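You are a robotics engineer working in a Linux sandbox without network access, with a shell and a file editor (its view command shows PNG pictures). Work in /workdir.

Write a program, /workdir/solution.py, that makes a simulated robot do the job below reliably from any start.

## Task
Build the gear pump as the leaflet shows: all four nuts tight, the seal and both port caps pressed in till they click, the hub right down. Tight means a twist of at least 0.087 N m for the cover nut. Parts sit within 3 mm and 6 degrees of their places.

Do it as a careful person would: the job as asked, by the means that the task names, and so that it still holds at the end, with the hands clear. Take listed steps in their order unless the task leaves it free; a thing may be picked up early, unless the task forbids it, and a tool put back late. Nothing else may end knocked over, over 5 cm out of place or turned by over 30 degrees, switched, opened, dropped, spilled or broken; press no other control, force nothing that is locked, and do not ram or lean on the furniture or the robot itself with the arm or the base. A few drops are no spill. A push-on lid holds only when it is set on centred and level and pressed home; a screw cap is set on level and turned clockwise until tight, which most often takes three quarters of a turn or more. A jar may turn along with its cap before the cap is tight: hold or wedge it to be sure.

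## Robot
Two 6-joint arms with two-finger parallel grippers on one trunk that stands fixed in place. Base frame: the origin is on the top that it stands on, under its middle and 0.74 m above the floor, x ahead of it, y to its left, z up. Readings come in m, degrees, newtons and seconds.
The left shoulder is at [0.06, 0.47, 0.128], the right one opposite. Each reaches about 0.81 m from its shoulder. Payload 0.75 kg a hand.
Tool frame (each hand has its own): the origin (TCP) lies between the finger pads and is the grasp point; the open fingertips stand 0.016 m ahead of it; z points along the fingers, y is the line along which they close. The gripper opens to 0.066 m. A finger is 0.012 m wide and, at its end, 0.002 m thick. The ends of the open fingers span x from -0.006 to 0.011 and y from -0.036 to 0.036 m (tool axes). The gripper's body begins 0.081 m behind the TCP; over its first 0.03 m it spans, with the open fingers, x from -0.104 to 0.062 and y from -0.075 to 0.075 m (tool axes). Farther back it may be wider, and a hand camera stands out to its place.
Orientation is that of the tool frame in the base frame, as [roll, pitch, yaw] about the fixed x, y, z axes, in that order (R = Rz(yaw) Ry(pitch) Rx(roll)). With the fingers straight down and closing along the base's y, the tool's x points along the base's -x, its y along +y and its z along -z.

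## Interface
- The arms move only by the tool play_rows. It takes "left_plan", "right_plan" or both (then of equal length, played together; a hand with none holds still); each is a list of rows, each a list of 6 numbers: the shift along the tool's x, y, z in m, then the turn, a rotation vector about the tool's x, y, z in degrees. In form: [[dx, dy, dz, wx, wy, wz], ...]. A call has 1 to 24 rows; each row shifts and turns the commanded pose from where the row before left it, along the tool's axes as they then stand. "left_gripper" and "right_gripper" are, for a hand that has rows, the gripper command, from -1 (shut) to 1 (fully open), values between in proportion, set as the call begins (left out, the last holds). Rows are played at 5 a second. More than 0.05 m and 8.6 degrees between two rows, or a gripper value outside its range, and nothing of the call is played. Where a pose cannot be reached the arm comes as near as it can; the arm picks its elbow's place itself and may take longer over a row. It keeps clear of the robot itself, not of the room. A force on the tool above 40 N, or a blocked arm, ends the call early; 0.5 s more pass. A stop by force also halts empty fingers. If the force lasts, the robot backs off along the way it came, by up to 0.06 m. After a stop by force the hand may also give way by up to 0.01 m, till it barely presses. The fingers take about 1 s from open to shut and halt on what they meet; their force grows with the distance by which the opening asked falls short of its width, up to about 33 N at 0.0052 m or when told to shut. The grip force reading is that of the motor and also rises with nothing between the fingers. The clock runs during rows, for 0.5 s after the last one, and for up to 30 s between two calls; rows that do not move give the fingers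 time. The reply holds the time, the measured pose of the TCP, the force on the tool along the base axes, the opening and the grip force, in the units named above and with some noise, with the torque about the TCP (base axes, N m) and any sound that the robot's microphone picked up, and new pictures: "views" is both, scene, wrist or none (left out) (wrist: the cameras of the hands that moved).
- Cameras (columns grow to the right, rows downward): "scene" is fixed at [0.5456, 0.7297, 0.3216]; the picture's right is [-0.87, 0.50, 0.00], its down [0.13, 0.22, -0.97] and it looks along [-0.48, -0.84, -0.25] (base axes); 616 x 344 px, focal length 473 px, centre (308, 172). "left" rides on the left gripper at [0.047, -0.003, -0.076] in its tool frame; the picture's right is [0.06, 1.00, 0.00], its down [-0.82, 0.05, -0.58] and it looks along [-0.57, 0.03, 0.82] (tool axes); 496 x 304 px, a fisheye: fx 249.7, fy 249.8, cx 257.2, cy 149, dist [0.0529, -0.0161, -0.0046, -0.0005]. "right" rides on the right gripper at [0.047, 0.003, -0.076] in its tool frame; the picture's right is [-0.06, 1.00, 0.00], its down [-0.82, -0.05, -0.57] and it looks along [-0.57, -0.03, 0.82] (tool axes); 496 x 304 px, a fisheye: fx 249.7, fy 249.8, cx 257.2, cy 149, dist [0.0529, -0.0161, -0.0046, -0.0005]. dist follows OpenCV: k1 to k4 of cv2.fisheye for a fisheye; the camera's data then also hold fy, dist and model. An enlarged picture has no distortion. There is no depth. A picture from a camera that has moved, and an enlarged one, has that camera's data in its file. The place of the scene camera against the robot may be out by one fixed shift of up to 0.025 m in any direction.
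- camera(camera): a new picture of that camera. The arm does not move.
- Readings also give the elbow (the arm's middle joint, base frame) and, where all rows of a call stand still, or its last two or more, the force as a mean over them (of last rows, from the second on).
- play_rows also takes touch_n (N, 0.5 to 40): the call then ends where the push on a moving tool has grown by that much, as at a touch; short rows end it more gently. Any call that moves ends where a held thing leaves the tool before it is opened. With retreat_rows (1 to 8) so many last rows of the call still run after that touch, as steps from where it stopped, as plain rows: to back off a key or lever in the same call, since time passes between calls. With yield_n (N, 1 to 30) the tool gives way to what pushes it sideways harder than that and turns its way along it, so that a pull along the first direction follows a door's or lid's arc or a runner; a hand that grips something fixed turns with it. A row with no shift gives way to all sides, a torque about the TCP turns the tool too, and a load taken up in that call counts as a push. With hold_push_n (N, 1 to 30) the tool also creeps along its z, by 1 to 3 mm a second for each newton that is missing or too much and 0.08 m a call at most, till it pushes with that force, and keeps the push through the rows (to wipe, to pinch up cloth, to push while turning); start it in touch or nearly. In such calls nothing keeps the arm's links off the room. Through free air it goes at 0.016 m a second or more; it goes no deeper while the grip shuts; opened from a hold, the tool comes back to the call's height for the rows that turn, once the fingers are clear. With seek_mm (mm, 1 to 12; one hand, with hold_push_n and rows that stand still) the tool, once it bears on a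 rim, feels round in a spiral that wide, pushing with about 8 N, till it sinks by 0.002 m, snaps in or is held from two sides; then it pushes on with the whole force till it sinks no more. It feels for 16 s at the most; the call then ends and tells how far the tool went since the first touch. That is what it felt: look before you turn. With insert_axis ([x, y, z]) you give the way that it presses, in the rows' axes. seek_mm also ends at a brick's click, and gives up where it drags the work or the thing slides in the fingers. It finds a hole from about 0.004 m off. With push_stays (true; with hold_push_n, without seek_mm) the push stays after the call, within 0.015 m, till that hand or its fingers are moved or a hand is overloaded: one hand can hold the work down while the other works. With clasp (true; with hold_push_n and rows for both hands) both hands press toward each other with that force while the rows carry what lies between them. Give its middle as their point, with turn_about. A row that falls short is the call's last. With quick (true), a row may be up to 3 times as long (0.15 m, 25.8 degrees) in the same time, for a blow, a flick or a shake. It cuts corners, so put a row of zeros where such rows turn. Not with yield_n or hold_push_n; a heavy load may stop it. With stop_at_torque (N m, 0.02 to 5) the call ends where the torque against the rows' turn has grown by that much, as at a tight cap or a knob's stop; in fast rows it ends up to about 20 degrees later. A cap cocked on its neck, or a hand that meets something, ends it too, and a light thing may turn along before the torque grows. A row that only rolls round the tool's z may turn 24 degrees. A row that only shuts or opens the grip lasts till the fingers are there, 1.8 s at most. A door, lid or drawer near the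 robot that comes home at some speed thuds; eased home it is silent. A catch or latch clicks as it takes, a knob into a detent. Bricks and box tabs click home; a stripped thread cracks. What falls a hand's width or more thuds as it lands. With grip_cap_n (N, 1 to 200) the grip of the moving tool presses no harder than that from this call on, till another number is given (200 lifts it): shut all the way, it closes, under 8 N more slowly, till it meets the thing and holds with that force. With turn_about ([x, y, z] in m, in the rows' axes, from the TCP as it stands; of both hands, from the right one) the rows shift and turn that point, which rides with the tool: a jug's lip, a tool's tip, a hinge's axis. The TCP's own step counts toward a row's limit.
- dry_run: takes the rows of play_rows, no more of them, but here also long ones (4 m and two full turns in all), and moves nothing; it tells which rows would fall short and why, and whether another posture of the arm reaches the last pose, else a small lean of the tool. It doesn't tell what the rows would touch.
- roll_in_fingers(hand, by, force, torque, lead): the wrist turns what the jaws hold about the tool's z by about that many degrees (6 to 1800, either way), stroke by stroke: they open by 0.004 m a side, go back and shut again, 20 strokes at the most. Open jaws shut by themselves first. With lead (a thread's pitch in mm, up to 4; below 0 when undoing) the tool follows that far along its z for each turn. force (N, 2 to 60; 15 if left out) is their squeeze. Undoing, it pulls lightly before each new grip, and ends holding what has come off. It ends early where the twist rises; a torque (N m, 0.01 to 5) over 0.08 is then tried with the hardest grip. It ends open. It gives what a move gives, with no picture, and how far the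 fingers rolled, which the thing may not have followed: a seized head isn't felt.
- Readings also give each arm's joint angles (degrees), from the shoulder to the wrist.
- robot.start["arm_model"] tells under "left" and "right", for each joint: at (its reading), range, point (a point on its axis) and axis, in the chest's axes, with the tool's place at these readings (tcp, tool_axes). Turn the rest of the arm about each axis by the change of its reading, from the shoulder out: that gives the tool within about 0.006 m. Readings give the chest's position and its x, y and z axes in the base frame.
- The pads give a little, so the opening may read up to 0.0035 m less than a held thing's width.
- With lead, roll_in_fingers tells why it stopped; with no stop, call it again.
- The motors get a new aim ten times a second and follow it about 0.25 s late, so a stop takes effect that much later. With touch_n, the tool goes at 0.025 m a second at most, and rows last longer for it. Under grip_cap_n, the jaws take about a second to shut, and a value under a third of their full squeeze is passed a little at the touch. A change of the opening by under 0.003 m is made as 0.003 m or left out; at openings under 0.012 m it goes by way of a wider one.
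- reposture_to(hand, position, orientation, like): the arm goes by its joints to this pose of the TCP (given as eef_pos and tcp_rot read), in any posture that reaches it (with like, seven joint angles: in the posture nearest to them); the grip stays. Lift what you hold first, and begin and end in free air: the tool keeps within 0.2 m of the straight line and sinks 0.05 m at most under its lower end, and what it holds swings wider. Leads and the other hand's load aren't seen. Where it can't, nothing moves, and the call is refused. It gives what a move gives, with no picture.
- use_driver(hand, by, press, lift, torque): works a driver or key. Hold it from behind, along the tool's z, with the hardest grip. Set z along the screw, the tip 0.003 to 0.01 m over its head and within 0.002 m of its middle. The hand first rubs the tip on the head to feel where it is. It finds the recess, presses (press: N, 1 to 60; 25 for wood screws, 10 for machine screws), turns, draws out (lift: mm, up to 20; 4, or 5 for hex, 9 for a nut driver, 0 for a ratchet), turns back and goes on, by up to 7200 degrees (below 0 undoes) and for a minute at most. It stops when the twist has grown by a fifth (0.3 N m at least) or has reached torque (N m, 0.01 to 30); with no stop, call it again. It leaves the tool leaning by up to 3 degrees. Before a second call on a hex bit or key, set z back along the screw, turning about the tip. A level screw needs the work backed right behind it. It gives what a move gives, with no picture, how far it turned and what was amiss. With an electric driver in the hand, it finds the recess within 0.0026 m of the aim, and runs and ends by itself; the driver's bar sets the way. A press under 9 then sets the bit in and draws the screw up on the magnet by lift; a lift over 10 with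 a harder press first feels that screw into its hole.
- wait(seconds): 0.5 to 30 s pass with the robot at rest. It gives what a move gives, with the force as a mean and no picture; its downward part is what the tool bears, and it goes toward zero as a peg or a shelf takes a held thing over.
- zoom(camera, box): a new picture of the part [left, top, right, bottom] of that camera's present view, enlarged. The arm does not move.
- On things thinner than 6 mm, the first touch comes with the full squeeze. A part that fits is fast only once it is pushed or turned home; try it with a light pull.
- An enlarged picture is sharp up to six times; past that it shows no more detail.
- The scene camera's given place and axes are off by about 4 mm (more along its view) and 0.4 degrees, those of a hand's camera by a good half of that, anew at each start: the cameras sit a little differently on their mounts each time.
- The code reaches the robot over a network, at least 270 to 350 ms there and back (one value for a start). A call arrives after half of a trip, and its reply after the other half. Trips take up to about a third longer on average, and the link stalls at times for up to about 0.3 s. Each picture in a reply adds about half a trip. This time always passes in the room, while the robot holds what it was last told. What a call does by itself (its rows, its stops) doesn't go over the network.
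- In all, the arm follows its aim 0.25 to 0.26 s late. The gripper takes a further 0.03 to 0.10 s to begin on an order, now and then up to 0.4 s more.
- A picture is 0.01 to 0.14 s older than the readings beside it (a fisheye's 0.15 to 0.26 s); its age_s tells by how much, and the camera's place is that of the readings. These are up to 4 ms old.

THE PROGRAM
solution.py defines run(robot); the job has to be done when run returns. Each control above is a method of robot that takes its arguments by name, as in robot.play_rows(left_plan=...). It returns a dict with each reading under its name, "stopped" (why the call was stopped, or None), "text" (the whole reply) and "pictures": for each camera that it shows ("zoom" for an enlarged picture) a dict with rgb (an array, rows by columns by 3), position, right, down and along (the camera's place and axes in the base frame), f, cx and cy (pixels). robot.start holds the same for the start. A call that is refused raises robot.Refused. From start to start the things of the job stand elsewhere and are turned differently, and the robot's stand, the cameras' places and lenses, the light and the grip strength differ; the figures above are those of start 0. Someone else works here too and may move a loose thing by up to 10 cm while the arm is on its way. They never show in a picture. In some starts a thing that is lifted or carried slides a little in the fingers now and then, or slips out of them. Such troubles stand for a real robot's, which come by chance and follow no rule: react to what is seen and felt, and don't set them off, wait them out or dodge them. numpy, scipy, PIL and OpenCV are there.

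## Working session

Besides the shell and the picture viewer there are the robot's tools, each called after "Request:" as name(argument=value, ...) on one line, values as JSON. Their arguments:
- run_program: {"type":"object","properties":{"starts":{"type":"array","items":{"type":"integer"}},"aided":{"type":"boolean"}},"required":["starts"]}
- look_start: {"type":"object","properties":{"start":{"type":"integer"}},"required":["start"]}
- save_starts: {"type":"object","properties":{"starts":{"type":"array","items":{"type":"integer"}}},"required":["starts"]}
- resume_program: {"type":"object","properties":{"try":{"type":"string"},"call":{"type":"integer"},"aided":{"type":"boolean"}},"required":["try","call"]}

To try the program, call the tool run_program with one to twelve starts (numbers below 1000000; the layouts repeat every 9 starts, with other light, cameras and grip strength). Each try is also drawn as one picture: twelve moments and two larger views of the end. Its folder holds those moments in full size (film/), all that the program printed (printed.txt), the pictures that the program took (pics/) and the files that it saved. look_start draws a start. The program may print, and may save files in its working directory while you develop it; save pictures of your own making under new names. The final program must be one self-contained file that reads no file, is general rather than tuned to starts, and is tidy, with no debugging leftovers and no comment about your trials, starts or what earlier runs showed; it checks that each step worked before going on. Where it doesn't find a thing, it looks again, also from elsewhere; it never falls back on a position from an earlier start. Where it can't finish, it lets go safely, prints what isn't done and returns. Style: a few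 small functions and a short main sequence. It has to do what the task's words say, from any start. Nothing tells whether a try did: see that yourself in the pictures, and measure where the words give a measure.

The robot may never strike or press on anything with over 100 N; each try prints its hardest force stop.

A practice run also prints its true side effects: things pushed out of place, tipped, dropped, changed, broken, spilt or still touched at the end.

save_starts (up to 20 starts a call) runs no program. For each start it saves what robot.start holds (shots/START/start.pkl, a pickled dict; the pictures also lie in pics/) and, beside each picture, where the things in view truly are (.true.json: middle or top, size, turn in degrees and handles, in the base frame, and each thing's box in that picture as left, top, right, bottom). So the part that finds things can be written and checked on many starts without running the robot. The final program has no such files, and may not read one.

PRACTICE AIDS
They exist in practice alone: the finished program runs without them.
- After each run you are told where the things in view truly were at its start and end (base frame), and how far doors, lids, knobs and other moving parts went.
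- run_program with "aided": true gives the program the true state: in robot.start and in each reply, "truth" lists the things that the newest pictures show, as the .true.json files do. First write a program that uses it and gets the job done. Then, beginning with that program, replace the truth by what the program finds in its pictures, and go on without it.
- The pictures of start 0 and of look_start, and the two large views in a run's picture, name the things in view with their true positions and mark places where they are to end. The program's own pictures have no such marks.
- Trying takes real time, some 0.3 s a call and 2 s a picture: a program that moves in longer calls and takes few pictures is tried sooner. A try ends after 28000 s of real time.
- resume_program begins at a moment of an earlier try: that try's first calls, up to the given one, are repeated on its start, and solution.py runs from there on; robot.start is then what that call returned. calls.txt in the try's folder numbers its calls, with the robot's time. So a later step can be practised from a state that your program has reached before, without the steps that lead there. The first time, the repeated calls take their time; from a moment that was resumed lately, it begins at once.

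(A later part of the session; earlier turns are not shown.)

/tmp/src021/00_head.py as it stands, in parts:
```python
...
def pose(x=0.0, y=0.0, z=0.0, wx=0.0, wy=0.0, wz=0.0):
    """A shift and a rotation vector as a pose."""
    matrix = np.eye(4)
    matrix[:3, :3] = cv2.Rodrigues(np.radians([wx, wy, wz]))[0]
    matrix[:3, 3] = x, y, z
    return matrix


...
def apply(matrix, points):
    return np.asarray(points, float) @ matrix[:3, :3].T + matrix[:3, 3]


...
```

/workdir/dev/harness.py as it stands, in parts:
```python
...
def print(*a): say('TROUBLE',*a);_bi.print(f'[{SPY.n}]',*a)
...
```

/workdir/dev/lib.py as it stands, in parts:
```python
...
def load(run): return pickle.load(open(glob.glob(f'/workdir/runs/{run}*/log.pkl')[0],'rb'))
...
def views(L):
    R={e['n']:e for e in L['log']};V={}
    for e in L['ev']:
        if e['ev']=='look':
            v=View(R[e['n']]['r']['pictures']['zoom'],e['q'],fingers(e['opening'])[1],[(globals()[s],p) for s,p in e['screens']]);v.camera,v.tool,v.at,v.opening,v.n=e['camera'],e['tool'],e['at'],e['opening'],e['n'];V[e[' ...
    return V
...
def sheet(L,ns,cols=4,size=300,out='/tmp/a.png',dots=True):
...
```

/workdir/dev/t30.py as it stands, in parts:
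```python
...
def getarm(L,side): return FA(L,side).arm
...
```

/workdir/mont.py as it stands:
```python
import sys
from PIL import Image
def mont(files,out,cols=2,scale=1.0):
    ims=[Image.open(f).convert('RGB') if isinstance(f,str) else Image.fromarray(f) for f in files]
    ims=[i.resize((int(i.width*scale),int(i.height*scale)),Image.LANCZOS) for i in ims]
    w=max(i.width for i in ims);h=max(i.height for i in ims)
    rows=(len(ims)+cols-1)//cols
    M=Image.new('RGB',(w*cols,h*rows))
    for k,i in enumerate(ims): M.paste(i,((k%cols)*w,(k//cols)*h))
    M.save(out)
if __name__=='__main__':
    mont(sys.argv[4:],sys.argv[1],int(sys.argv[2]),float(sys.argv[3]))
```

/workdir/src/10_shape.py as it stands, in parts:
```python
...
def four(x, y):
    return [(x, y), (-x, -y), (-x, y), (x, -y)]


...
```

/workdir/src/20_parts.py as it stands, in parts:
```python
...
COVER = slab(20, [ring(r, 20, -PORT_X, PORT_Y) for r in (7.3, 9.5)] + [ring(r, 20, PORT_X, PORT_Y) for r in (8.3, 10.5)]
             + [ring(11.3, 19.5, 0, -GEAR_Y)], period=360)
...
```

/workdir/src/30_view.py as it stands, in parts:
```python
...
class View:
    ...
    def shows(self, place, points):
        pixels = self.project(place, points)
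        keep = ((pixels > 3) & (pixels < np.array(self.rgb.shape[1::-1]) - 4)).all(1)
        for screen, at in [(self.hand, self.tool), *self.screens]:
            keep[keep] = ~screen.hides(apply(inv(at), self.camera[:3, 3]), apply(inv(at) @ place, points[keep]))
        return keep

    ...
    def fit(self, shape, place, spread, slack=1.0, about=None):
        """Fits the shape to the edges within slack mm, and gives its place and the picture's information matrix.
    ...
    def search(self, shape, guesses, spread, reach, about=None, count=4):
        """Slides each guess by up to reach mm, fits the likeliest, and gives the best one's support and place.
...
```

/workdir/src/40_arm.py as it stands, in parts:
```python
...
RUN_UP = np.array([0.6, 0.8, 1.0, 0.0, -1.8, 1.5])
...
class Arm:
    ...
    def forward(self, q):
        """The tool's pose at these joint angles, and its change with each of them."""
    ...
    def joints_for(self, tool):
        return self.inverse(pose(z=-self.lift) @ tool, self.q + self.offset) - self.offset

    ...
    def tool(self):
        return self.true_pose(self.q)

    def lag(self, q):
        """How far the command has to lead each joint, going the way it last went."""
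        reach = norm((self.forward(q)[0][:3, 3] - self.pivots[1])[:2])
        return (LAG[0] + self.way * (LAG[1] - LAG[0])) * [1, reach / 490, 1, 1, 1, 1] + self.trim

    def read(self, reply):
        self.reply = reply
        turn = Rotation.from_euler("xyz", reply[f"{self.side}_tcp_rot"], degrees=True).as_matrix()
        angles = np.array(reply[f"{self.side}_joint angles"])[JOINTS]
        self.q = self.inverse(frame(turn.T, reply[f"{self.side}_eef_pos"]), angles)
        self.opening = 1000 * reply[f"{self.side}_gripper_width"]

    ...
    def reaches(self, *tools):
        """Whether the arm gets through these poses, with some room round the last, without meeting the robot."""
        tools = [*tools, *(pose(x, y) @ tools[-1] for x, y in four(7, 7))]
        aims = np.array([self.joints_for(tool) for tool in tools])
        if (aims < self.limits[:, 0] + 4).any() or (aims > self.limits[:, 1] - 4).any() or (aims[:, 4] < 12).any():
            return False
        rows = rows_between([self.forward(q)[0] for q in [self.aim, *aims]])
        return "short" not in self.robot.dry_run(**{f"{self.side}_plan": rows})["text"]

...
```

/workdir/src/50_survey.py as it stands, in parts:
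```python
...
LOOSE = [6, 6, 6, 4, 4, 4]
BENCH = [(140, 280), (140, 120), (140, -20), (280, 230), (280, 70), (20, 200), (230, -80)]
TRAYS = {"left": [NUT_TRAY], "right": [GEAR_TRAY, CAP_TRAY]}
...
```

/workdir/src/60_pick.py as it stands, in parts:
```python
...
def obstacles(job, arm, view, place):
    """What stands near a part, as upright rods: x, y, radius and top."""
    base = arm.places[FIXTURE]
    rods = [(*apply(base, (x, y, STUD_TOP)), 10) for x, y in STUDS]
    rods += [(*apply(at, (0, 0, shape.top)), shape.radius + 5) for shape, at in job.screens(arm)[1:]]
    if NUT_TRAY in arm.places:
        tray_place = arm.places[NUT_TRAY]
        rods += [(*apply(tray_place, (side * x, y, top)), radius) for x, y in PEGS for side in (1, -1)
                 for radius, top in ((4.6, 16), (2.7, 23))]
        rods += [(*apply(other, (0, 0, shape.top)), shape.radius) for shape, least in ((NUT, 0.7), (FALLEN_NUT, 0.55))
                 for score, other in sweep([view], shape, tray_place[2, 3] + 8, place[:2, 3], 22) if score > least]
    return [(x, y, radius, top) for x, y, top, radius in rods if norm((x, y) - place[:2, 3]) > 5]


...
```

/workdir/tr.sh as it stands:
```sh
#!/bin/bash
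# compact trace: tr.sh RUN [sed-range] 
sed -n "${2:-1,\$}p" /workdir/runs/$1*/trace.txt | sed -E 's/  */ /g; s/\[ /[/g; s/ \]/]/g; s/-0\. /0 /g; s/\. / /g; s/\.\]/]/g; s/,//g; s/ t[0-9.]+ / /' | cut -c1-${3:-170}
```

View /tmp/a.png

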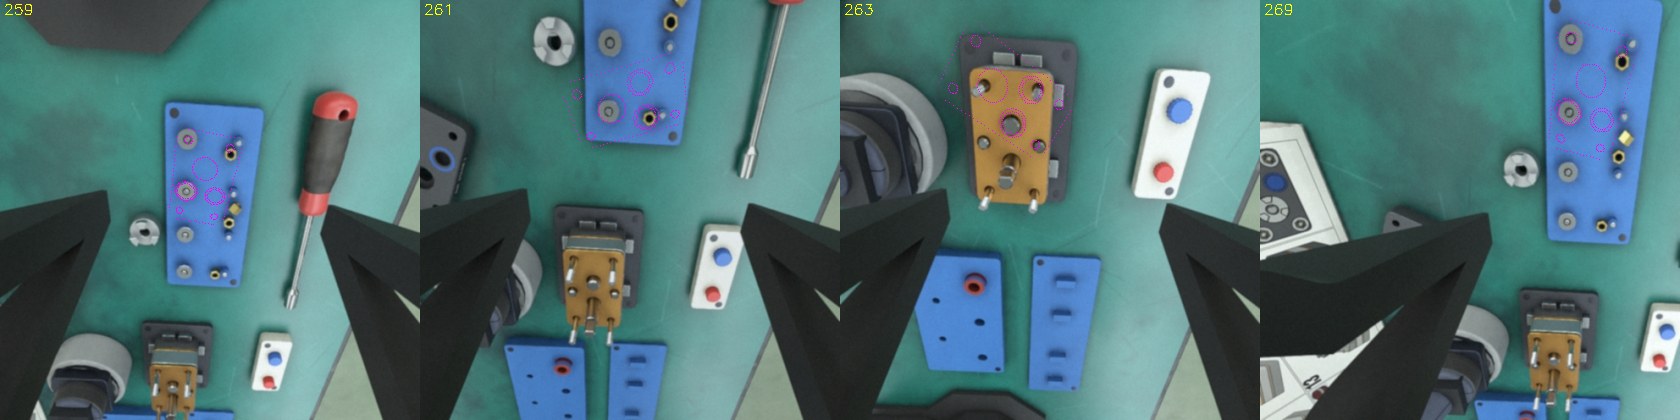

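```bash
cd /workdir/dev && cat > t33.py <<'EOF'
from lib import *
import copy
L=load('025_start3');V=views(L)
def sh(v,dy):
    w=copy.copy(v);w.camera=pose(y=dy)@v.camera;w.tool=pose(y=dy)@v.tool;return w
vs=[V[n] for n in (259,261,263,265,267,269,271)]
def cov(vs,S):
    print('     '+' '.join(f'{x:4d}' for x in range(-100,400,40)))
    for y in range(420,-120,-40):
        print(f'{y:4d}',' '.join(f'{max(v.shows(pose(x,y),S.edges[:,:3]).mean() for v in vs):4.1f}' for x in range(-100,400,40)))
cov(vs,COVER);cov(vs+[sh(V[269],-130),sh(V[269],80)],COVER)
EOF
python3 t33.py; cd ..; ./tr.sh 025_start7 "$(grep -n TROUBLE runs/025_start7/trace.txt | cut -d: -f1 | awk '{print $1-32","$1+24}')" 150
```

```text
     -100  -60  -20   20   60  100  140  180  220  260  300  340  380
 420  0.0  0.0  0.1  0.2  0.2  0.2  0.2  0.2  0.2  0.2  0.1  0.0  0.0
 380  0.0  0.0  0.2  0.6  0.6  0.6  0.7  0.8  0.8  0.7  0.2  0.2  0.2
 340  0.1  0.2  0.6  1.0  1.0  1.0  1.0  1.0  1.0  1.0  0.6  0.6  0.6
 300  0.3  0.6  0.7  1.0  1.0  1.0  1.0  1.0  1.0  1.0  1.0  1.0  1.0
 260  0.7  1.0  1.0  1.0  1.0  1.0  1.0  1.0  1.0  1.0  1.0  1.0  1.0
 220  0.9  1.0  1.0  1.0  1.0  1.0  1.0  1.0  1.0  1.0  1.0  1.0  1.0
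 180  0.9  0.8  0.8  1.0  1.0  1.0  1.0  1.0  1.0  1.0  1.0  1.0  0.9
 140  0.6  0.4  0.7  1.0  1.0  1.0  1.0  1.0  1.0  1.0  1.0  1.0  1.0
 100  0.0  0.2  0.7  0.9  1.0  1.0  1.0  1.0  1.0  1.0  1.0  1.0  1.0
  60  0.0  0.1  0.7  1.0  1.0  1.0  1.0  1.0  1.0  1.0  1.0  1.0  1.0
  20  0.0  0.3  0.9  1.0  1.0  1.0  1.0  1.0  1.0  1.0  1.0  1.0  1.0
 -20  0.1  0.7  1.0  1.0  1.0  1.0  1.0  1.0  1.0  1.0  1.0  1.0  1.0
 -60  0.3  0.9  1.0  1.0  1.0  1.0  1.0  1.0  1.0  1.0  1.0  1.0  1.0
-100  0.5  0.8  1.0  1.0  1.0  1.0  1.0  1.0  1.0  1.0  1.0  1.0  1.0
     -100  -60  -20   20   60  100  140  180  220  260  300  340  380
 420  0.1  0.2  0.2  0.2  0.2  0.2  0.3  0.2  0.2  0.2  0.1  0.0  0.0
 380  0.3  0.6  0.7  0.7  0.8  0.8  0.8  0.8  0.8  0.7  0.2  0.2  0.2
 340  0.7  1.0  1.0  1.0  1.0  1.0  1.0  1.0  1.0  1.0  0.6  0.6  0.6
 300  0.9  1.0  1.0  1.0  1.0  1.0  1.0  1.0  1.0  1.0  1.0  1.0  1.0
 260  0.9  1.0  1.0  1.0  1.0  1.0  1.0  1.0  1.0  1.0  1.0  1.0  1.0
 220  0.9  1.0  1.0  1.0  1.0  1.0  1.0  1.0  1.0  1.0  1.0  1.0  1.0
 180  0.9  0.8  0.8  1.0  1.0  1.0  1.0  1.0  1.0  1.0  1.0  1.0  0.9
 140  0.6  1.0  1.0  1.0  1.0  1.0  1.0  1.0  1.0  1.0  1.0  1.0  1.0
 100  0.9  1.0  1.0  1.0  1.0  1.0  1.0  1.0  1.0  1.0  1.0  1.0  1.0
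  60  1.0  0.9  0.8  1.0  1.0  1.0  1.0  1.0  1.0  1.0  1.0  1.0  1.0
  20  0.7  0.6  0.9  1.0  1.0  1.0  1.0  1.0  1.0  1.0  1.0  1.0  1.0
 -20  0.1  0.7  1.0  1.0  1.0  1.0  1.0  1.0  1.0  1.0  1.0  1.0  1.0
 -60  0.3  0.9  1.0  1.0  1.0  1.0  1.0  1.0  1.0  1.0  1.0  1.0  1.0
-100  0.5  0.8  1.0  1.0  1.0  1.0  1.0  1.0  1.0  1.0  1.0  1.0  1.0
 search@615 NUT [128.4 307.3 -0.1 8.5] d [0.1 0.7 0 0 0 5.5] sup 0.57
 search@615 NUT [129.4 308.9 7.9 12.5] d [0.5 0.4 0 0 0 -10.5] sup 0.58
 search@615 NUT [130 310.7 16.4 24.1] d [0.4 0.2 0 0 0 1.1] sup 0.62
 search@615 NUT [128.5 307.2 -0.1 11.2] d [0.4 0.6 0 0 0 -11.8] sup 0.58
 search@615 NUT [129.1 306.7 -0.1 51.4] d [0.2 0 0 0 0 0.4] sup 0.61
 search@615 NUT [129.3 308.9 7.9 38.4] d [0.1 0.5 0 0 0 -12.6] sup 0.61
 search@615 NUT [130 310.7 16.4 39.9] d [0 0.4 0 0 0 -11.1] sup 0.63
 search@615 NUT [117.9 325.6 -0.1 58.7] d [-0.2 -1 0 0 0 -0.3] sup 0.44
 search@615 NUT [119.1 327.2 7.9 59.3] d [0.2 -1 0 0 0 0.3] sup 0.42
 search@615 NUT [118.2 329.5 16.4 46.3] d [-0.1 1.1 0 0 0 -12.7] sup 0.43
 search@615 NUT [118.8 328.6 7.9 53.7] d [1.1 0 0 0 0 -5.3] sup 0.41
 search@615 NUT [118.2 329.5 16.4 46] d [-0.1 1.1 0 0 0 -13] sup 0.43
 search@615 NUT [118.2 326.1 -0.1 66.4] d [0.3 -0.9 0 0 0 7.4] sup 0.43
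 SPOT NUT [161 287] [[139.0 300.0 8.0]] cpu 2.46
 616 reach True [139 300 9] q [65 -16 150 -1 48 -8]
 GRIP nut (90 0) clear 9.0 cpu 0.02
 617 l mv [139.4 299.8 41.7] err [-3.6 1 3.3] [-0.1 -0.3 0] F [0.9 -0.6 2.0] w 65.8 
 618 look f1087
 search@618 NUT [139.7 301.5 7.9 21.6] d [0.9 1.4 0.1 0 0 -2.4] sup 0.98
 search@618 NUT [138 304.2 16.4 21.8] d [0.9 0.9 0 0 0 -2.3] sup 0.9
 search@618 NUT [141.7 298.1 -0.3 22.4] d [1 0.9 -0.2 0 0 -1.7] sup 0.95
 619 reach False [140 302 9] q [65 -17 151 -1 48 -128]
 619 reach False [140 302 9] q [65 -17 151 -1 48 172]
 620 reach False [140 302 9] q [65 -17 151 -1 48 52]
 621 reach True [140 302 9] q [65 -17 150 -1 48 -8]
 GRIP nut (90 0) clear -2.58 cpu 0.08
 622 l mv [139.7 301.5 33.7] err [-3.2 1.1 2.4] [-0.1 -0.1 0.2] F [-0.4 -0.1 1.8] w 17.1 
 625 l ARR [139.7 301.5 19.7] err [-0.5 -0.1 0.7] [0.1 0 -0.1] F [1.0 -0.3 2.5] w 17.1 
 626 look f1532
 search@626 NUT [139.5 301.7 8.1 22.1] d [-0.1 0.2 0.2 0 0 0.4] sup 0.97
 # 627 play_rows stops so far: 1 the hardest at 40 N | stopped in row 7 (left hand): the force on the tool passed its limit at 40 N (the readings are 
 # 628 reposture_to stops so far: 1 the hardest at 40 N
TROUBLE the left arm had to stop: stopped in row 7 (left hand): the force on the tool passed its limit at 40 N (the readings are from after the stop);
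 # 629 play_rows stops so far: 1 the hardest at 40 N
 629 l mv [138.5 301.5 115] err [5.3 -1.9 -3.9] [-0.4 -0.4 -0.6] F [-0.2 -0.4 -3.2] w 17.1 
 # 630 play_rows stops so far: 1 the hardest at 40 N
 630 l mv [139.3 -11.2 115] err [9.3 -2.8 -9.5] [0 -0.3 -0.2] F [-1.9 8.5 -1.2] w 66.1 
 631 look f1190
 search@631 NUT [139.7 -20.8 81.2 26.2] d [0.5 0.1 0.3 0 0 -3.9] sup 0.23
 # 632 play_rows stops so far: 1 the hardest at 40 N
 632 l mv [132.2 -14.1 115] err [8.9 -3.5 -10.4] [-0.4 -0.3 -0.5] F [0.1 4.3 0.1] w 66.1 
 633 look f1135
 search@633 NUT [138.6 -21 81.6 20.7] d [-0.5 0.5 0.7 0 0 -9.5] sup 0.3
CHECK nut least 0.68 None
 # 634 play_rows stops so far: 1 the hardest at 40 N
 634 l mv [140 330 220] err [5.9 -4.4 -3.4] [-0.7 -0.8 -0] F [0.2 -3.8 1.7] w 66.1 
 635 look f951
 search@635 NUT [139.5 300.2 7.9 21.2] d [-0.1 0.1 0 0 0 -1.8] sup 0.96
 search@635 NUT [139.5 302.4 16.3 21.2] d [-0.1 0.1 0 0 0 -1.8] sup 0.96
 search@635 NUT [139.4 298.2 -0.1 21.1] d [-0.1 0.2 0 0 0 -1.9] sup 0.96
 search@635 NUT [139.4 298.2 -0.1 21.1] d [-0.1 0.2 0 0 0 -1.9] sup 0.96
 search@635 NUT [139.5 300.2 7.9 21.2] d [-0.1 0.2 0 0 0 -1.8] sup 0.96
 search@635 NUT [139.5 302.4 16.3 21.1] d [-0.1 0.2 0 0 0 -1.9] sup 0.96
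 search@635 NUT [139.5 302.4 16.3 21.1] d [-0.1 0.2 0 0 0 -1.9] sup 0.96
 search@635 NUT [139.5 300.2 7.9 21.2] d [-0.1 0.2 0 0 0 -1.8] sup 0.96
 search@635 NUT [139.4 298.2 -0.1 21.1] d [-0.1 0.2 0 0 0 -1.9] sup 0.96
 search@635 NUT [82.3 273.1 16.4 9.7] d [-0.6 0.2 0 0 0 -9.3] sup 0.69
```

```bash
cd /workdir; n=$(grep -n TROUBLE runs/025_start7/trace.txt | cut -d: -f1); ./tr.sh 025_start7 $((n+24)),$((n+75)) 150 | grep -v "stops so far\|search@635"; cd dev; python3 - <<'EOF'
from lib import *
L=load('025_start7')
for e in L['log']:
    if e['call']=='dry_run' and 616<=e['n']<=650: print(e['n'],e['r']['text'][:420].replace('\n',' | '))
    if e['n'] in (625,627): print(e['r']['text'][:900])
sheet(L,[615,618,626,635],4,400)
EOF
```

```text
 SPOT NUT [139 302] [[139.0 300.0 8.0]] cpu 2.2
 636 reach True [139 300 9] q [65 -16 150 -1 48 -8]
 GRIP nut (90 0) clear 9.0 cpu 0.02
 637 l mv [139.5 300.2 41.7] err [3.4 -3.3 -2.6] [-0.6 -0.3 -0.1] F [-1.0 -1.7 2.4] w 66.1 
 638 look f1007
 search@638 NUT [139.3 301.4 7.9 22.7] d [0.4 1.1 0.1 0 0 -1.4] sup 0.98
 search@638 NUT [138.2 303.9 16.3 23.4] d [0.3 0.6 0 0 0 -0.8] sup 0.84
 search@638 NUT [140.9 298 -0.3 21.9] d [0.4 0.6 -0.1 0 0 -2.3] sup 0.87
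 639 reach True [139 301 9] q [65 -17 151 -1 48 -126]
 GRIP nut (330 0) clear 3.2 cpu 0.03
 640 l mv [139.3 301.4 33.7] err [4.2 -2.6 -3.4] [-0.3 -0.5 -0.2] F [1.4 -1.1 0.6] w 17.4 
 643 l ARR [139.3 301.4 19.7] err [0.7 -0.8 -0.7] [-0.1 -0.1 -0.2] F [1.3 0.0 2.1] w 17.4 
 644 look f1516
 search@644 NUT [139.6 301.4 8.1 22.4] d [0.2 -0.1 0.2 0 0 -0.4] sup 0.95
 645 l mv [139.6 301.4 9.6] err [-0.2 0.1 -0.9] [-0.1 -0.2 -0.1] F [0.1 -0.5 2.1] w 17.4 
 646 grip 0.0 -> w 9.2 f 29.1 [139.3 301.9 8.4]
 647 l mv [139.6 301.4 34.6] err [-0.7 0.5 -2.6] [-0.3 0 -0.6] F [0.0 -0.6 -3.8] w 9.2 
 PICK nut True
 649 l mv [139.3 -21.6 108.2] err [3.4 0.4 -3.7] [-0.3 0 -0.1] F [0.3 -0.7 2.1] w 9.2 
 650 look f1121
 fit@650 NUT [142.6 -20.6 104.6 120.3] d [0.1 0 0.5 0.9 1.7 0.2] sup 0.65
 fit@650 NUT [142.8 -20.8 104.6 119.8] d [-0.1 -0.1 -2 -0.8 -1.5 -0.3] sup 0.49
 fit@650 NUT [142.6 -21 103.6 119.4] d [-0.2 0.2 1.9 0.7 1.1 -0.6] sup 0.67
 fit@650 NUT [142.9 -21 100.2 120.7] d [-0.2 0 1.1 0.1 0.1 0.6] sup 0.17
 fit@650 NUT [142.7 -20.6 96 120.3] d [0.2 -0.1 -0.7 -0.2 -0.3 0.2] sup 0.31
 HAND [0 -1.3 0.6] [-0.3 -0.1 0.6]
616 every row is in reach
619 left hand would fall short: row 6 (row 6: the arm would meet the robot's body; short by 0.004 m and 0.0 degrees; another posture of the arm reaches the last pose)
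620 left hand would fall short: row 6 (row 6: the arm would meet the robot's body; short by 0.004 m and 0.0 degrees; another posture of the arm reaches the last pose)
621 every row is in reach
clock: 1365.1
left_eef_pos: [0.1386, 0.3077, 0.0358]
left_tcp_rot: [179.7, -2.2, 107.0]
left_force: [1.0, -0.3, 2.5]
left_wrist_torque: [0.1, 0.05, -0.04]
left_gripper_width: 0.0171
left_grasp_force: 0.1
left_joint angles: [64.9, -18.7, 0.0, 149.4, -0.8, 51.4, -7.6]
left_elbow: [0.0428, 0.5059, 0.4311]
right_eef_pos: [0.2931, -0.4299, 0.213]
right_tcp_rot: [-177.7, -1.1, -89.5]
right_force: [-1.3, -0.4, 0.0]
right_wrist_torque: [0.0, 0.02, 0.03]
right_gripper_width: 0.0638
right_grasp_force: 0.0
right_joint angles: [11.0, -24.5, 0.0, 117.0, -1.6, 85.5, -79.4]
right_elbow: [-0.0088, -0.4829, 0.426]
left joints allow a turn about the tool's z of: [160.0, -180.0]
chest position: [0.0, -0.0, 0.128]
chest axes: [[1.0, 0.0, 0.0], [0.0, 1.0, 0.0], [0.0, 0.0, 1.0]]
clock: 1368.0
left_eef_pos: [0.1379, 0.3078, 0.0317]
left_tcp_rot: [179.6, -1.9, 107.5]
left_force: [0.5, 1.1, 4.6]
left_wrist_torque: [-0.05, 0.07, -0.01]
left_gripper_width: 0.0171
left_grasp_force: 0.0
left_joint angles: [65.1, -18.2, 0.0, 150.1, -0.9, 50.0, -6.9]
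left_elbow: [0.044, 0.5028, 0.432]
right_eef_pos: [0.2931, -0.4299, 0.213]
right_tcp_rot: [-177.7, -1.1, -89.5]
right_force: [0.7, 0.0, -1.1]
right_wrist_torque: [-0.02, -0.04, -0.01]
right_gripper_width: 0.0638
right_grasp_force: 0.0
right_joint angles: [11.0, -24.5, 0.0, 117.0, -1.6, 85.5, -79.4]
right_elbow: [-0.0088, -0.4829, 0.426]
left joints allow a turn about the tool's z of: [160.0, -180.0]
chest position: [0.0, -0.0, 0.128]
chest axes: [[1.0, 0.0, 0.0], [0.0, 1.0, 0.0001], [0.0, -0.0001, 1.0]]
stops so far: 1, the hardest at 40 N
stopped in row 7 (left hand): the force on the tool passed its limit at 40 N (the read
636 every row is in reach
639 every row is in reach
```

View /tmp/a.png

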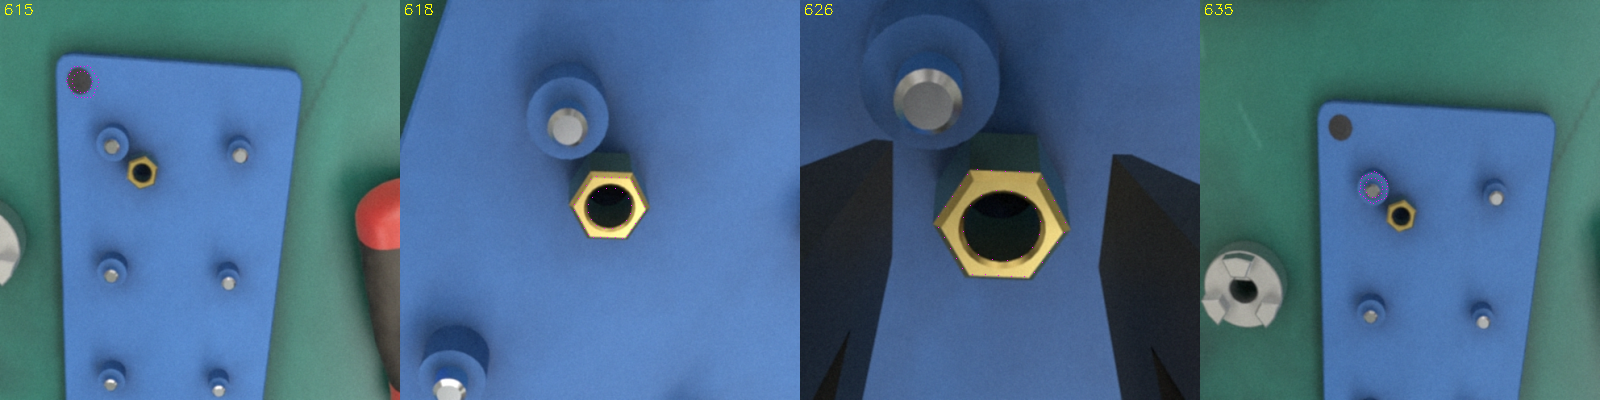

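```bash
cd /workdir; cat > dev/sum.py <<'EOF'
import sys,glob,re
def c(s): return re.sub(r'\[ ','[',re.sub(r' +',' ',s)).replace('-0. ','0 ').replace('. ',' ').replace('.]',']').replace(' ]',']')
for run in sys.argv[1:]:
  for d in sorted(glob.glob(f'/workdir/runs/{run}*')):
    T=open(d+'/trace.txt').read();out=[];nuts=[];zs=[]
    for blk in T.split('\nSTEP ')[1:]:
        L=blk.split('\n');k=L[0].split()[0];o=[]
        for i,l in enumerate(L):
            if 'PICK' in l and 'False' in l: o.append('nopick')
            if 'LOWER False' in l: o.append('hop'+l.split()[-1])
            m=re.search(r'GRIP .*\((\d+), (-?\d+)\) clear (\S+)',l)
            if m and (float(m[3])<1.5 or m[2]!='0') and 'lean'+m[2]+'/'+m[3] not in o: o.append('lean'+m[2]+'/'+m[3])
            if 'GRIP' in l and 'None' in l: o.append('nogrip')
            m=re.search(r'HAND \[(.*)\] \[(.*)\]',l)
            if m and max(abs(float(x)) for x in m[2].split())>1.5: o.append('slid'+c('['+m[2]+']'))
            if l.startswith('TROUBLE'): o.append('T:'+l[8:75])
            if l.startswith('CHECK'):
                s=re.findall(r'sup ([-\d.]+)',L[i-1]);m=re.search(r'\[(.*)\]',l)
                zs.append(f"{s[0] if s else ''}@{m[1].split()[2] if m else None}")
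            if 'roll -3' in l: nuts.append(re.search(r'turned (\d+) T (\S+)',L[i-1]).group(1)+'/'+re.search(r'T (\S+)',L[i-1])[1])
        if sum('SPOT' in l for l in L)>4: o.append(f"spots{sum('SPOT' in l for l in L)}")
        if o: out.append(k+':'+' '.join(o))
    print('==',d.split('/')[-1],'; '.join(out)[:900]);print('   nuts',*nuts)
    if '-v' in sys.argv: print('   chk',' '.join(zs).replace('0.','.'))
EOF
python3 dev/sum.py 025 -v
```

```text
== 025_start0 2:hop60.52; 5:slid[1 0 -1.6]; 15:lean0/0.21
   nuts 2370/0.27 2350/0.3 2180/0.26 2180/0.26
   chk .76@. .79@.1 .85@.1 .88@1.6 .78@.3 .79@1.6 .8@-. .81@.8 .92@2.7 .86@2.6 .88@2. .88@3.5 .87@-.2 .9@.7 .88@.6 .83@1.1 .78@1.8 .68@2.4 .84@1.1 .85@1.
== 025_start1 1:slid[0.7 -0.2 -1.7]; 3:nopick; 4:hop19.13; 7:lean14/9.0; 8:hop13.73; 10:slid[-0.2 0 3]; 14:hop12.53
   nuts 2370/0.25 2160/0.27 2170/0.28 2160/0.26
   chk .67@1.8 .69@1.7 .83@1.6 .85@-. .8@1.2 .8@.3 .81@.5 .83@.3 .89@-.3 .89@3. .83@1.2 .91@3.1 .9@-. .91@.9 .87@.7 .91@1.2 .74@1.8 .59@.5 .83@1.4 .84@.8
== 025_start2 1:hop12.64; 5:hop18.59; 7:spots6; 10:hop14.23; 11:hop15.76; 13:hop12.66; 19:hop13.31 slid[0.8 0 -1.9]
   nuts 2330/0.29 2150/0.24 2170/0.25 2160/0.23
   chk .87@2.1 .87@3. .8@1.5 .85@-. .8@.6 .89@1.3 .79@.6 .84@.4 .88@2.8 .86@3.6 .85@-.5 .85@3.5 .89@1.4 .86@2.6 .87@.6 .85@2.5 .77@2.2 .72@2.2 .81@1.2 .81@1.2
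== 025_start3 2:T:the right arm had to stop: the wear plate slipped out; trying again; 7:T:no front cover could be found and taken; trying again T:no front cover could be found and taken; trying again T:no front cover could be found and taken; trying again T:no front cover could be found and taken; trying again T:no front cover could be found and taken; trying again T:Stopped: the front cover could not be fitted. Not fitted: front cov spots35
   nuts
   chk .8@2.4 .81@2.8 .76@None .86@1. .85@2. .78@.7 .79@.1 .8@.5 .08@None .1@None .1@None .1@None .09@None
== 025_start4 2:hop60.93
   nuts 2160/0.24 2150/0.23 2160/0.28 2160/0.25
   chk .74@2. .72@1.7 .86@. .82@.3 .75@1.4 .79@1. .81@.3 .85@.3 .87@2.5 .93@3.1 .85@-.2 .88@2.7 .89@1.8 .87@1. .87@1.6 .9@.7 .62@2.7 .58@1.4 .77@.7 .85@1.1
== 025_start5 1:slid[1.4 -0.3 -1.6]; 4:hop18.39; 10:hop13.98; 13:nopick; 19:lean-14/9.0
   nuts 2380/0.27 2150/0.29 2170/0.23 2170/0.28
   chk .71@1.8 .73@1.6 .84@.8 .84@-.1 .74@.9 .79@1.3 .8@.3 .82@.5 .92@2.6 .91@2.7 .93@1.7 .86@3.5 .92@1.6 .89@1.4 .86@.8 .8@.7 .73@2.1 .63@2.9 .86@1.1 .83@1.1
== 025_start6 0:slid[1.4 -0.1 -2.2]; 1:hop11.71 slid[1.8 -0.1 0.1]
   nuts 2160/0.28 2160/0.27 2160/0.23 2160/0.23
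   chk .8@.4 .81@1.9 .8@.3 .83@1.5 .79@1. .86@.7 .78@. .9@.2 .85@-.3 .87@2.7 .87@2.1 .88@3.3 .9@.6 .91@2.5 .87@.6 .91@1.9 .68@2.4 .62@2.7 .79@1.4 .83@.7Traceback (most recent call last):
  File "/workdir/dev/sum.py", line 20, in <module>
    if 'roll -3' in l: nuts.append(re.search(r'turned (\d+) T (\S+)',L[i-1]).group(1)+'/'+re.search(r'T (\S+)',L[i-1])[1])
                                   ^^^^^^^^^^^^^^^^^^^^^^^^^^^^^^^^^^^^^^^^^^^^^^^
AttributeError: 'NoneType' object has no attribute 'group'
```

```bash
cd /workdir; sed -i "s/if 'roll -3' in l: nuts.append(re.search(r'turned (\\\\d+) T (\\\\S+)',L\[i-1\]).group(1)+'\/'+re.search(r'T (\\\\S+)',L\[i-1\])\[1\])/if 'roll -3 ' in l: p=[x for x in L[:i] if ' roll ' in x][-1];nuts.append('\/'.join(re.search(r'turned (\\\\d+) T (\\\\S+)',p).groups()))/" dev/sum.py; python3 dev/sum.py 025_start7 025_start8 -v; cat > dev/blk.sh <<'EOF'
#!/bin/bash
# blk.sh RUN STEP [width] : trace of one step without the many search lines of overview pictures
f=$(ls /workdir/runs/$1*/trace.txt); a=$(grep -n "^STEP $2 " $f | cut -d: -f1); b=$(grep -n "^STEP $(($2+1)) " $f | cut -d: -f1)
/workdir/tr.sh $1 $a,${b:-\$} ${3:-140} | grep -v "stops so far: [0-9]* the hardest at [0-9]* N$" | awk '/search@|fit@/{k=$1; s=$NF; if(k!=pk){if(pk!="")print best; best=$0; bs=s} else if(s>bs){best=$0;bs=s}; pk=k; next} {if(pk!="")print best; pk=""; print}'
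EOF
chmod +x dev/blk.sh; dev/blk.sh 025_start1 3 | head -32;  dev/blk.sh 025_start5 13 | head -32; dev/blk.sh 025_start2 7 | grep "SPOT\|search" | head -14
```

```text
== 025_start7 0:slid[1 0 -1.8]; 1:slid[1.1 0.1 -1.8]; 9:hop13.61; 15:nopick lean0/-2.58 T:the left arm had to stop: stopped in row 7 (left hand): the force o spots6
   nuts 2160/0.29 2150/0.29 2160/0.27 2170/0.19
   chk .75@.6 .78@.2 .83@2.3 .87@1.3 .78@.3 .85@-.3 .81@. .79@.2 .85@1.3 .86@3.2 .89@1.3 .82@.3 .87@2.1 .87@2.5 .86@1.9 .3@None .87@3.8 .71@2.6 .66@3.3 .82@1.1 .81@1.1
== 025_start8 8:hop14.4; 13:hop12.4
   nuts 2160/0.24 2160/0.27 2160/0.25 2170/0.22
   chk .82@3.4 .82@.1 .83@-. .86@1.7 .76@.5 .77@.8 .81@.1 .81@.6 .87@1.5 .87@2.3 .88@2. .89@2.4 .88@.9 .9@2.5 .85@2.3 .9@.9 .79@1.5 .69@2.3 .87@1.1 .82@.8
STEP 3 gear case t 292.7
 124 r mv [140 -330 220] err [0.4 -2.1 1.7] [0.8 -0.2 -0.3] F [0.0 2.9 2.3] w 63.8 
 125 look f389
 search@125 CASE [179.3 -171.8 4 176.6] d [-0.4 2.9 3.1 0 0 0.6] sup 0.67
 SPOT CASE [140 -280] [] cpu 3.11
 126 r mv [140 -170 220] err [1.7 -3.3 0.8] [0.4 0 -0.4] F [-0.6 -4.4 -2.7] w 63.8 
 127 look f389
 search@127 CASE [298.9 -150.2 1.8 11.3] d [-0.5 -1.3 0.9 0 0 -0.7] sup 0.98
 SPOT CASE [140 -120] [[299.0 -150.0 2.0]] cpu 2.36
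 128 reach True [298 -147 6] q [54 18 107 2 56 -49]
 GRIP gear case (270 0) clear 9.0 cpu 0.02
 129 r mv [298.3 -147.3 46.3] err [0.9 -2.1 1.2] [0.1 -0.1 -0] F [0.6 0.2 2.7] w 63.8 
 130 look f450
 search@130 CASE [288.9 -156.9 12 15.6] d [-13.4 -4.6 6.8 -4.8 -10.2 3.9] sup 0.13
 PICK gear case False
 131 r mv [140 -170 220] err [0.7 -5.3 -2.6] [0.1 0.1 -0.1] F [0.8 0.6 -2.6] w 63.8 
 132 look f387
 search@132 CASE [260.2 -204 0.9 23.8] d [1.4 0.4 0 0 0 -0.2] sup 0.98
 SPOT CASE [140 -120] [[260.0 -204.0 1.0]] cpu 2.69
 133 reach True [259 -201 5] q [54 8 122 2 51 -62]
 GRIP gear case (270 0) clear 9.0 cpu 0.02
 134 r mv [259 -201.2 45.4] err [0.7 -1.6 0.6] [0.1 0.1 -0] F [1.4 0.8 2.7] w 63.8 
 135 look f450
 search@135 CASE [262.4 -203.5 0.9 23.7] d [2.1 -0.4 0 0 0 -0.1] sup 0.99
 136 reach True [261 -201 5] q [53 9 122 2 51 -62]
 GRIP gear case (270 0) clear 9.0 cpu 0.02
 137 r mv [261.2 -200.7 37.4] err [0.3 -0.8 0.7] [0.1 0 -0] F [-0.1 0.8 1.6] w 63.8 
 139 r ARR [261.2 -200.8 23.4] err [-0.5 -0.4 0.3] [0.2 0 0.1] F [0.8 -0.5 2.4] w 63.8 
 140 look f448
 search@140 CASE [262.3 -203.4 0.7 23.7] d [0 0.1 -0.2 0 0 0] sup 0.98
 141 r mv [261.1 -200.7 4.7] err [0.2 0.5 -0.2] [0.2 0 -0.4] F [0.0 0.1 3.5] w 63.8 
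 142 grip 0.0 -> w 55.8 f 30.1 [261 -200.6 4.1]
STEP 13 nut t 1017.9
 465 l mv [148.3 240.6 220] err [-1.5 -1.3 -0.5] [-0.4 -0.2 -0.2] F [0.0 -4.6 3.1] w 66.0 
 466 look f1010
 search@466 NUT [150.2 178.6 16.5 42.7] d [0.1 -0.1 0 0 0 -4.3] sup 0.97
 SPOT NUT [148 191] [[150.0 179.0 17.0]] cpu 2.4
 467 reach True [150 179 18] q [73 4 126 -3 50 -35]
 GRIP nut (30 0) clear 9.0 cpu 0.02
 468 l mv [150.2 178.6 50.3] err [0 0.6 -0.5] [-0.1 -0.1 0.2] F [1.3 0.1 2.6] w 66.0 
 469 look f1042
 search@469 NUT [160.3 165.5 0.1 38.5] d [3.4 -13 0 0 0 -7.2] sup 0.39
 PICK nut False
 search@466 FALLEN_NUT [152 173.4 8.1 61.6] d [0.1 -0.2 0 0 0 -5.4] sup 0.47
 SPOT FALLEN_NUT [148 191] [] cpu 3.12
 470 l mv [148.3 240.6 220] err [-0.9 0.6 -2.4] [0 0 -0.2] F [0.0 -0.1 -3.7] w 66.0 
 471 look f1007
 search@471 NUT [126 192.9 8.1 41.3] d [0 0.1 0 0 0 -1.7] sup 0.97
 SPOT NUT [148 191] [[127.0 196.0 17.0]] cpu 2.45
 472 reach True [127 196 18] q [76 0 131 -3 49 -33]
 GRIP nut (30 0) clear 9.0 cpu 0.02
 473 l mv [126.6 195.7 50.3] err [0.8 -0.4 -0.5] [-0.4 -0.2 0.1] F [0.5 -0.4 2.5] w 66.0 
 474 look f1040
 search@474 NUT [127 194.4 8.3 40.1] d [2.4 0.5 0.2 0 0 -4.2] sup 0.96
 475 reach True [127 194 10] q [76 1 131 -3 47 26]
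 GRIP nut (90 0) clear 7.56 cpu 0.02
 476 l mv [127 194.4 34.1] err [0.4 -0.4 -0.6] [-0.4 -0.2 0.1] F [2.0 -1.1 1.7] w 17.0 
 478 l ARR [127 194.4 20.1] err [0.8 -0.2 0.2] [0.2 0 0.3] F [0.8 -1.6 1.8] w 17.0 
 479 look f1504
 search@479 NUT [127.3 194.4 8.5 41] d [0.2 -0.2 0.3 0 0 0.8] sup 0.96
 480 l mv [127.3 194.4 10] err [0.3 -0.8 -0.1] [-0.1 0 0] F [0.7 -1.3 2.0] w 17.0 
 481 grip 0.0 -> w 9.1 f 33.6 [127.4 194.3 9.4]
 482 l mv [127.3 194.4 35] err [-0.7 1 -1.7] [0.2 0.1 -0.1] F [1.0 0.7 -3.1] w 9.1 
 PICK nut True
 search@251 COVER [253.2 46.1 -5 7.5] d [3 -7.1 -4.6 -2.9 -22.3 3] sup 0.31
 SPOT COVER [140 280] [] cpu 3.78
 search@253 COVER [115.4 -25 0.9 31.7] d [-1.6 -6.3 0.7 -15.9 -17.2 -2.7] sup 0.31
 SPOT COVER [140 120] [] cpu 4.1
 search@255 COVER [64.1 -141.1 0 -89] d [4.1 2.8 1.3 0.1 -31.7 -0.9] sup 0.36
 SPOT COVER [140 -20] [] cpu 3.81
 search@257 COVER [256.1 43.9 -5.7 3] d [6 -7.6 -4.5 -5.4 -32.8 -2.6] sup 0.34
 SPOT COVER [280 230] [] cpu 3.81
 search@259 COVER [256.1 47.9 -11.1 0.5] d [7.5 -3.5 -9.2 -1.9 -36.7 -4.1] sup 0.36
 SPOT COVER [280 70] [] cpu 4.07
 search@261 COVER [-9.5 212.2 -0.5 28.8] d [-1 -0.5 -0.7 0 0 0.8] sup 0.95
 SPOT COVER [20 200] [[-9.0 212.0 -0.0]] cpu 3.48
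 search@265 COVER [-8 214.2 -0.5 28.9] d [2.2 1.1 -0.1 -0.1 0 0.1] sup 0.95
 search@270 COVER [-7.8 214 -0.4 28.9] d [0.1 -0.3 0.1 -0.2 0 0] sup 0.93
```

```bash
cd /workdir/dev; python3 - <<'EOF'
from lib import *
names={}
for k in range(9):
    L=load(f'025_start{k}')
    T=list(L['start'].get('truth',[]))
    for e in L['log'][:40]: T+=e.get('r',{}).get('truth',[])
    for t in T:
        if t['name'] not in ('cover nut','thick washer','wear plate','dowel pin','gear case','front cover','coupling hub','port cap','idler gear','drive gear','shaft seal'): names.setdefault((t['name'],k),t)
for k,t in sorted(names.items()): print(k,{a:b for a,b in t.items() if a not in('name','box')})
L=load('025_start3')
for e in L['log']:
    if e['n'] in(114,): print(e['r']['text'][:200],e['r']['text'][-300:],e['r'].get('heard'))
EOF
python3 - <<'EOF'
from PIL import Image
import glob
f=sorted(glob.glob('/workdir/runs/025_start1/film/*'));print(f)
EOF
```

```text
clock: 266.7
left_eef_pos: [0.3054, 0.432, 0.2176]
left_tcp_rot: [178.4, -0.2, 89.7]
left_force: [-1.1, -1.1, -0.2]
left_wrist_torque: [-0.02, 0.01, -0.02]
left_gripper_width: 0.0659
left_grasp_force: 0.0379, -0.5068, 0.431]
right joints allow a turn about the tool's z of: [200.0, -140.0]
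chest position: [-0.0001, -0.0001, 0.1278]
chest axes: [[1.0, 0.0, 0.0], [0.0, 1.0, 0.0], [0.0, 0.0, 1.0]]
stopped in row 11 (right hand): the held thing left the tool; the commanded pose is now the measured one None
['/workdir/runs/025_start1/film/00_0s.png', '/workdir/runs/025_start1/film/01_59s.png', '/workdir/runs/025_start1/film/02_125s.png', '/workdir/runs/025_start1/film/03_178s.png', '/workdir/runs/025_start1/film/04_287s.png', '/workdir/runs/025_start1/film/05_451s.png', '/workdir/runs/025_start1/film/06_697s.png', '/workdir/runs/025_start1/film/07_905s.png', '/workdir/runs/025_start1/film/08_1116s.png', '/workdir/runs/025_start1/film/09_1303s.png', '/workdir/runs/025_start1/film/10_1605s.png', '/workdir/runs/025_start1/film/11_1876s.png']
```

```bash
cd /workdir/dev; python3 - <<'EOF'
from lib import *
import re
ims=[]
for k in (1,2,7):
    L=load(f'025_start{k}');V=views(L)
    T=open(f'../runs/025_start{k}/trace.txt').read().split('\nSTEP ')[8]
    ns=[int(m) for m in re.findall(r'\n  (\d+) look',T)]
    i=[j for j,n in enumerate(ns) if V[n].tool[2,3]<200][0]
    ims+=[cv2.resize(V[n].rgb,(400,400)) for n in ns[i-1:i+1]]
mont(ims,'/tmp/a.png',3)
S=[cv2.cvtColor(cv2.imread(glob.glob(f'../runs/025_start{k}/film/00*')[0]),cv2.COLOR_BGR2RGB) for k in (1,3)]
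mont(S,'/tmp/b.png',2)
EOF
```

```text
(no output)
```

View /tmp/a.png

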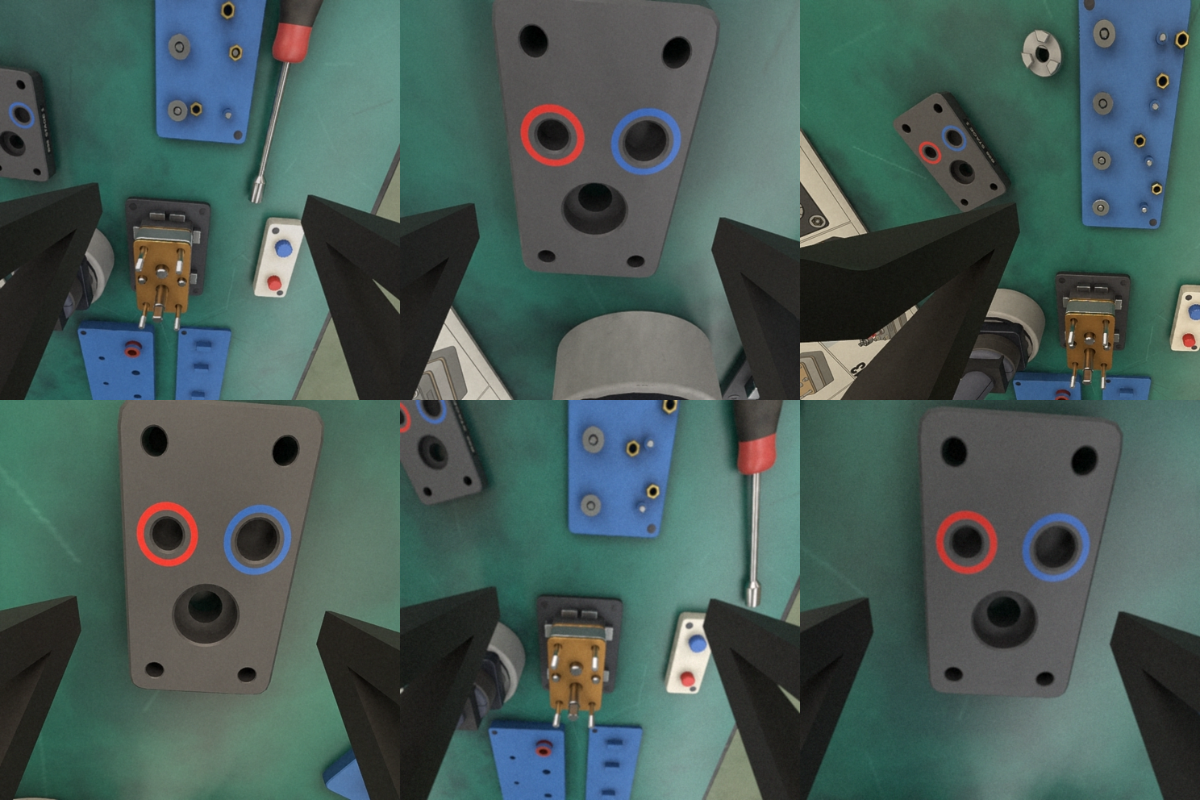

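View /tmp/b.png

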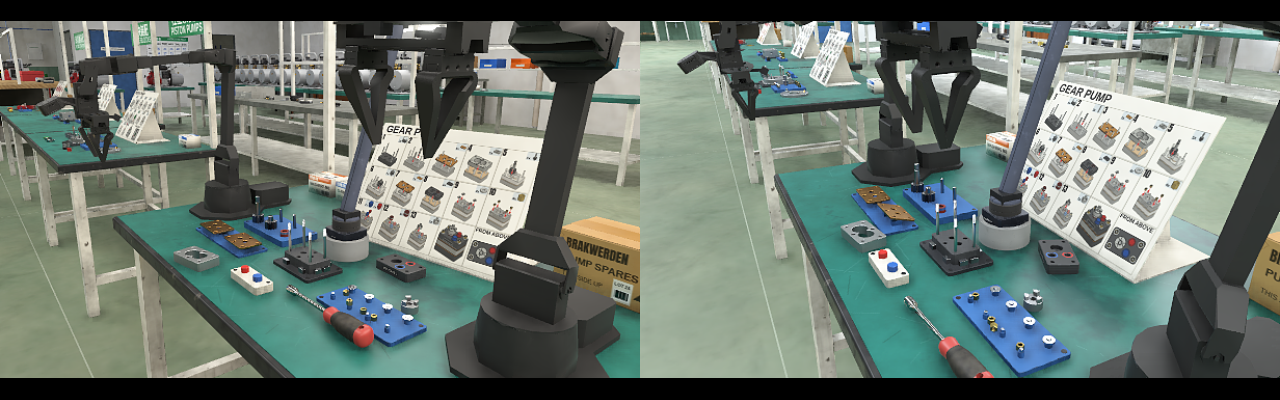

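```bash
cd /workdir; python3 - <<'EOF'
p='src/50_survey.py';s=open(p).read()
s=s.replace("BENCH = [(140, 280), (140, 120), (140, -20), (280, 230), (280, 70), (20, 200), (230, -80)]","BENCH = [(140, 280), (140, 120), (140, -20), (20, 200), (20, 70), (280, 230), (280, 70), (20, 280), (230, -80)]")
open(p,'w').write(s)
p='src/60_pick.py';s=open(p).read()
s=s.replace("for radius, top in ((4.6, 16), (2.7, 23))]","for radius, top in ((5.3 - 0.7 * side, 16), (2.7, 23))]")
open(p,'w').write(s)
p='src/40_arm.py';s=open(p).read()
s=s.replace("""        tools = [*tools, *(pose(x, y) @ tools[-1] for x, y in four(7, 7))]
        aims = np.array([self.joints_for(tool) for tool in tools])
""","""        tools = [*tools, *(pose(x, y) @ tools[-1] for x, y in four(3, 3))]
        aims = np.array([q + self.lag(q) for q in map(self.joints_for, tools)])
""")
open(p,'w').write(s)
EOF
cd dev; python3 - <<'EOF'
# how far do the commanded poses near a pick deviate horizontally from the goal?
from t30 import *
for k in (5,7):
    L=load(f'025_start{k}');arm=getarm(L,'left');R={e['n']:e for e in L['log']}
    for e in L['ev']:
        if e['ev']=='move' and e['side']=='left' and e['tag']=='ARR' and e['T'][1,3]>250 and e['T'][2,3]<60:
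            g=arm.forward(e['goal'])[0];a=arm.forward(e['aim'])[0];arm.trim=np.zeros(6);lag=e['aim']-e['goal']
            arm.way=1.0*(RUN_UP<0);l0=arm.lag(e['goal']);arm.way=1.0*(RUN_UP>0);l1=arm.lag(e['goal']);arm.way=np.full(6,.5);lm=arm.lag(e['goal'])
            r=arm.forward(e['goal']-RUN_UP+lag-l1+l0)[0];m=arm.forward(e['goal']+lm)[0]
            P=(47,0,-76);print(k,e['n'],np.round(g[:3,3]),'aim',apply(a-g,P),'runup',apply(r-g,P),'mid',apply(m-g,P))
EOF
```

```text
5 319 [125. 258.  36.] aim [-1.5  -0.84 -0.36] runup [ 5.23 -4.49 10.76] mid [ 0.68 -3.37  3.35]
5 344 [126. 304.  37.] aim [-1.97 -0.54 -0.48] runup [ 4.07 -3.92  9.4 ] mid [ 0.89 -3.23  2.84]
5 562 [179. 308.  34.] aim [-3.27  0.71  0.26] runup [ 3.28 -1.8  11.93] mid [ 1.8  -2.86  4.19]
5 652 [160. 257.  34.] aim [-3.85  1.05  0.72] runup [ 2.94 -1.02 12.45] mid [ 1.25 -3.38  3.98]
5 833 [  6. 324.  38.] aim [-4.36  2.54  1.11] runup [-1.58 -3.32 10.63] mid [-1.13 -3.12  2.42]
7 320 [129. 268.  37.] aim [ 1.49  0.04 -1.22] runup [ 8.31 -3.32  9.68] mid [ 0.84 -3.28  3.24]
7 343 [129. 314.  37.] aim [ 3.24 -0.16 -1.72] runup [ 9.49 -3.22  8.01] mid [ 1.08 -3.14  2.76]
7 625 [139. 308.  35.] aim [ 3.95 -1.79 -3.11] runup [10.61 -4.48  6.71] mid [ 1.24 -3.18  2.77]
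7 643 [139. 308.  35.] aim [ 0.46 -0.26 -0.53] runup [ 6.1  -3.94 10.68] mid [ 1.33 -3.11  4.  ]
7 819 [ 82. 274.  41.] aim [-1.12  0.14 -0.04] runup [ 4.39 -4.3  10.37] mid [ 0.09 -3.33  3.01]
```

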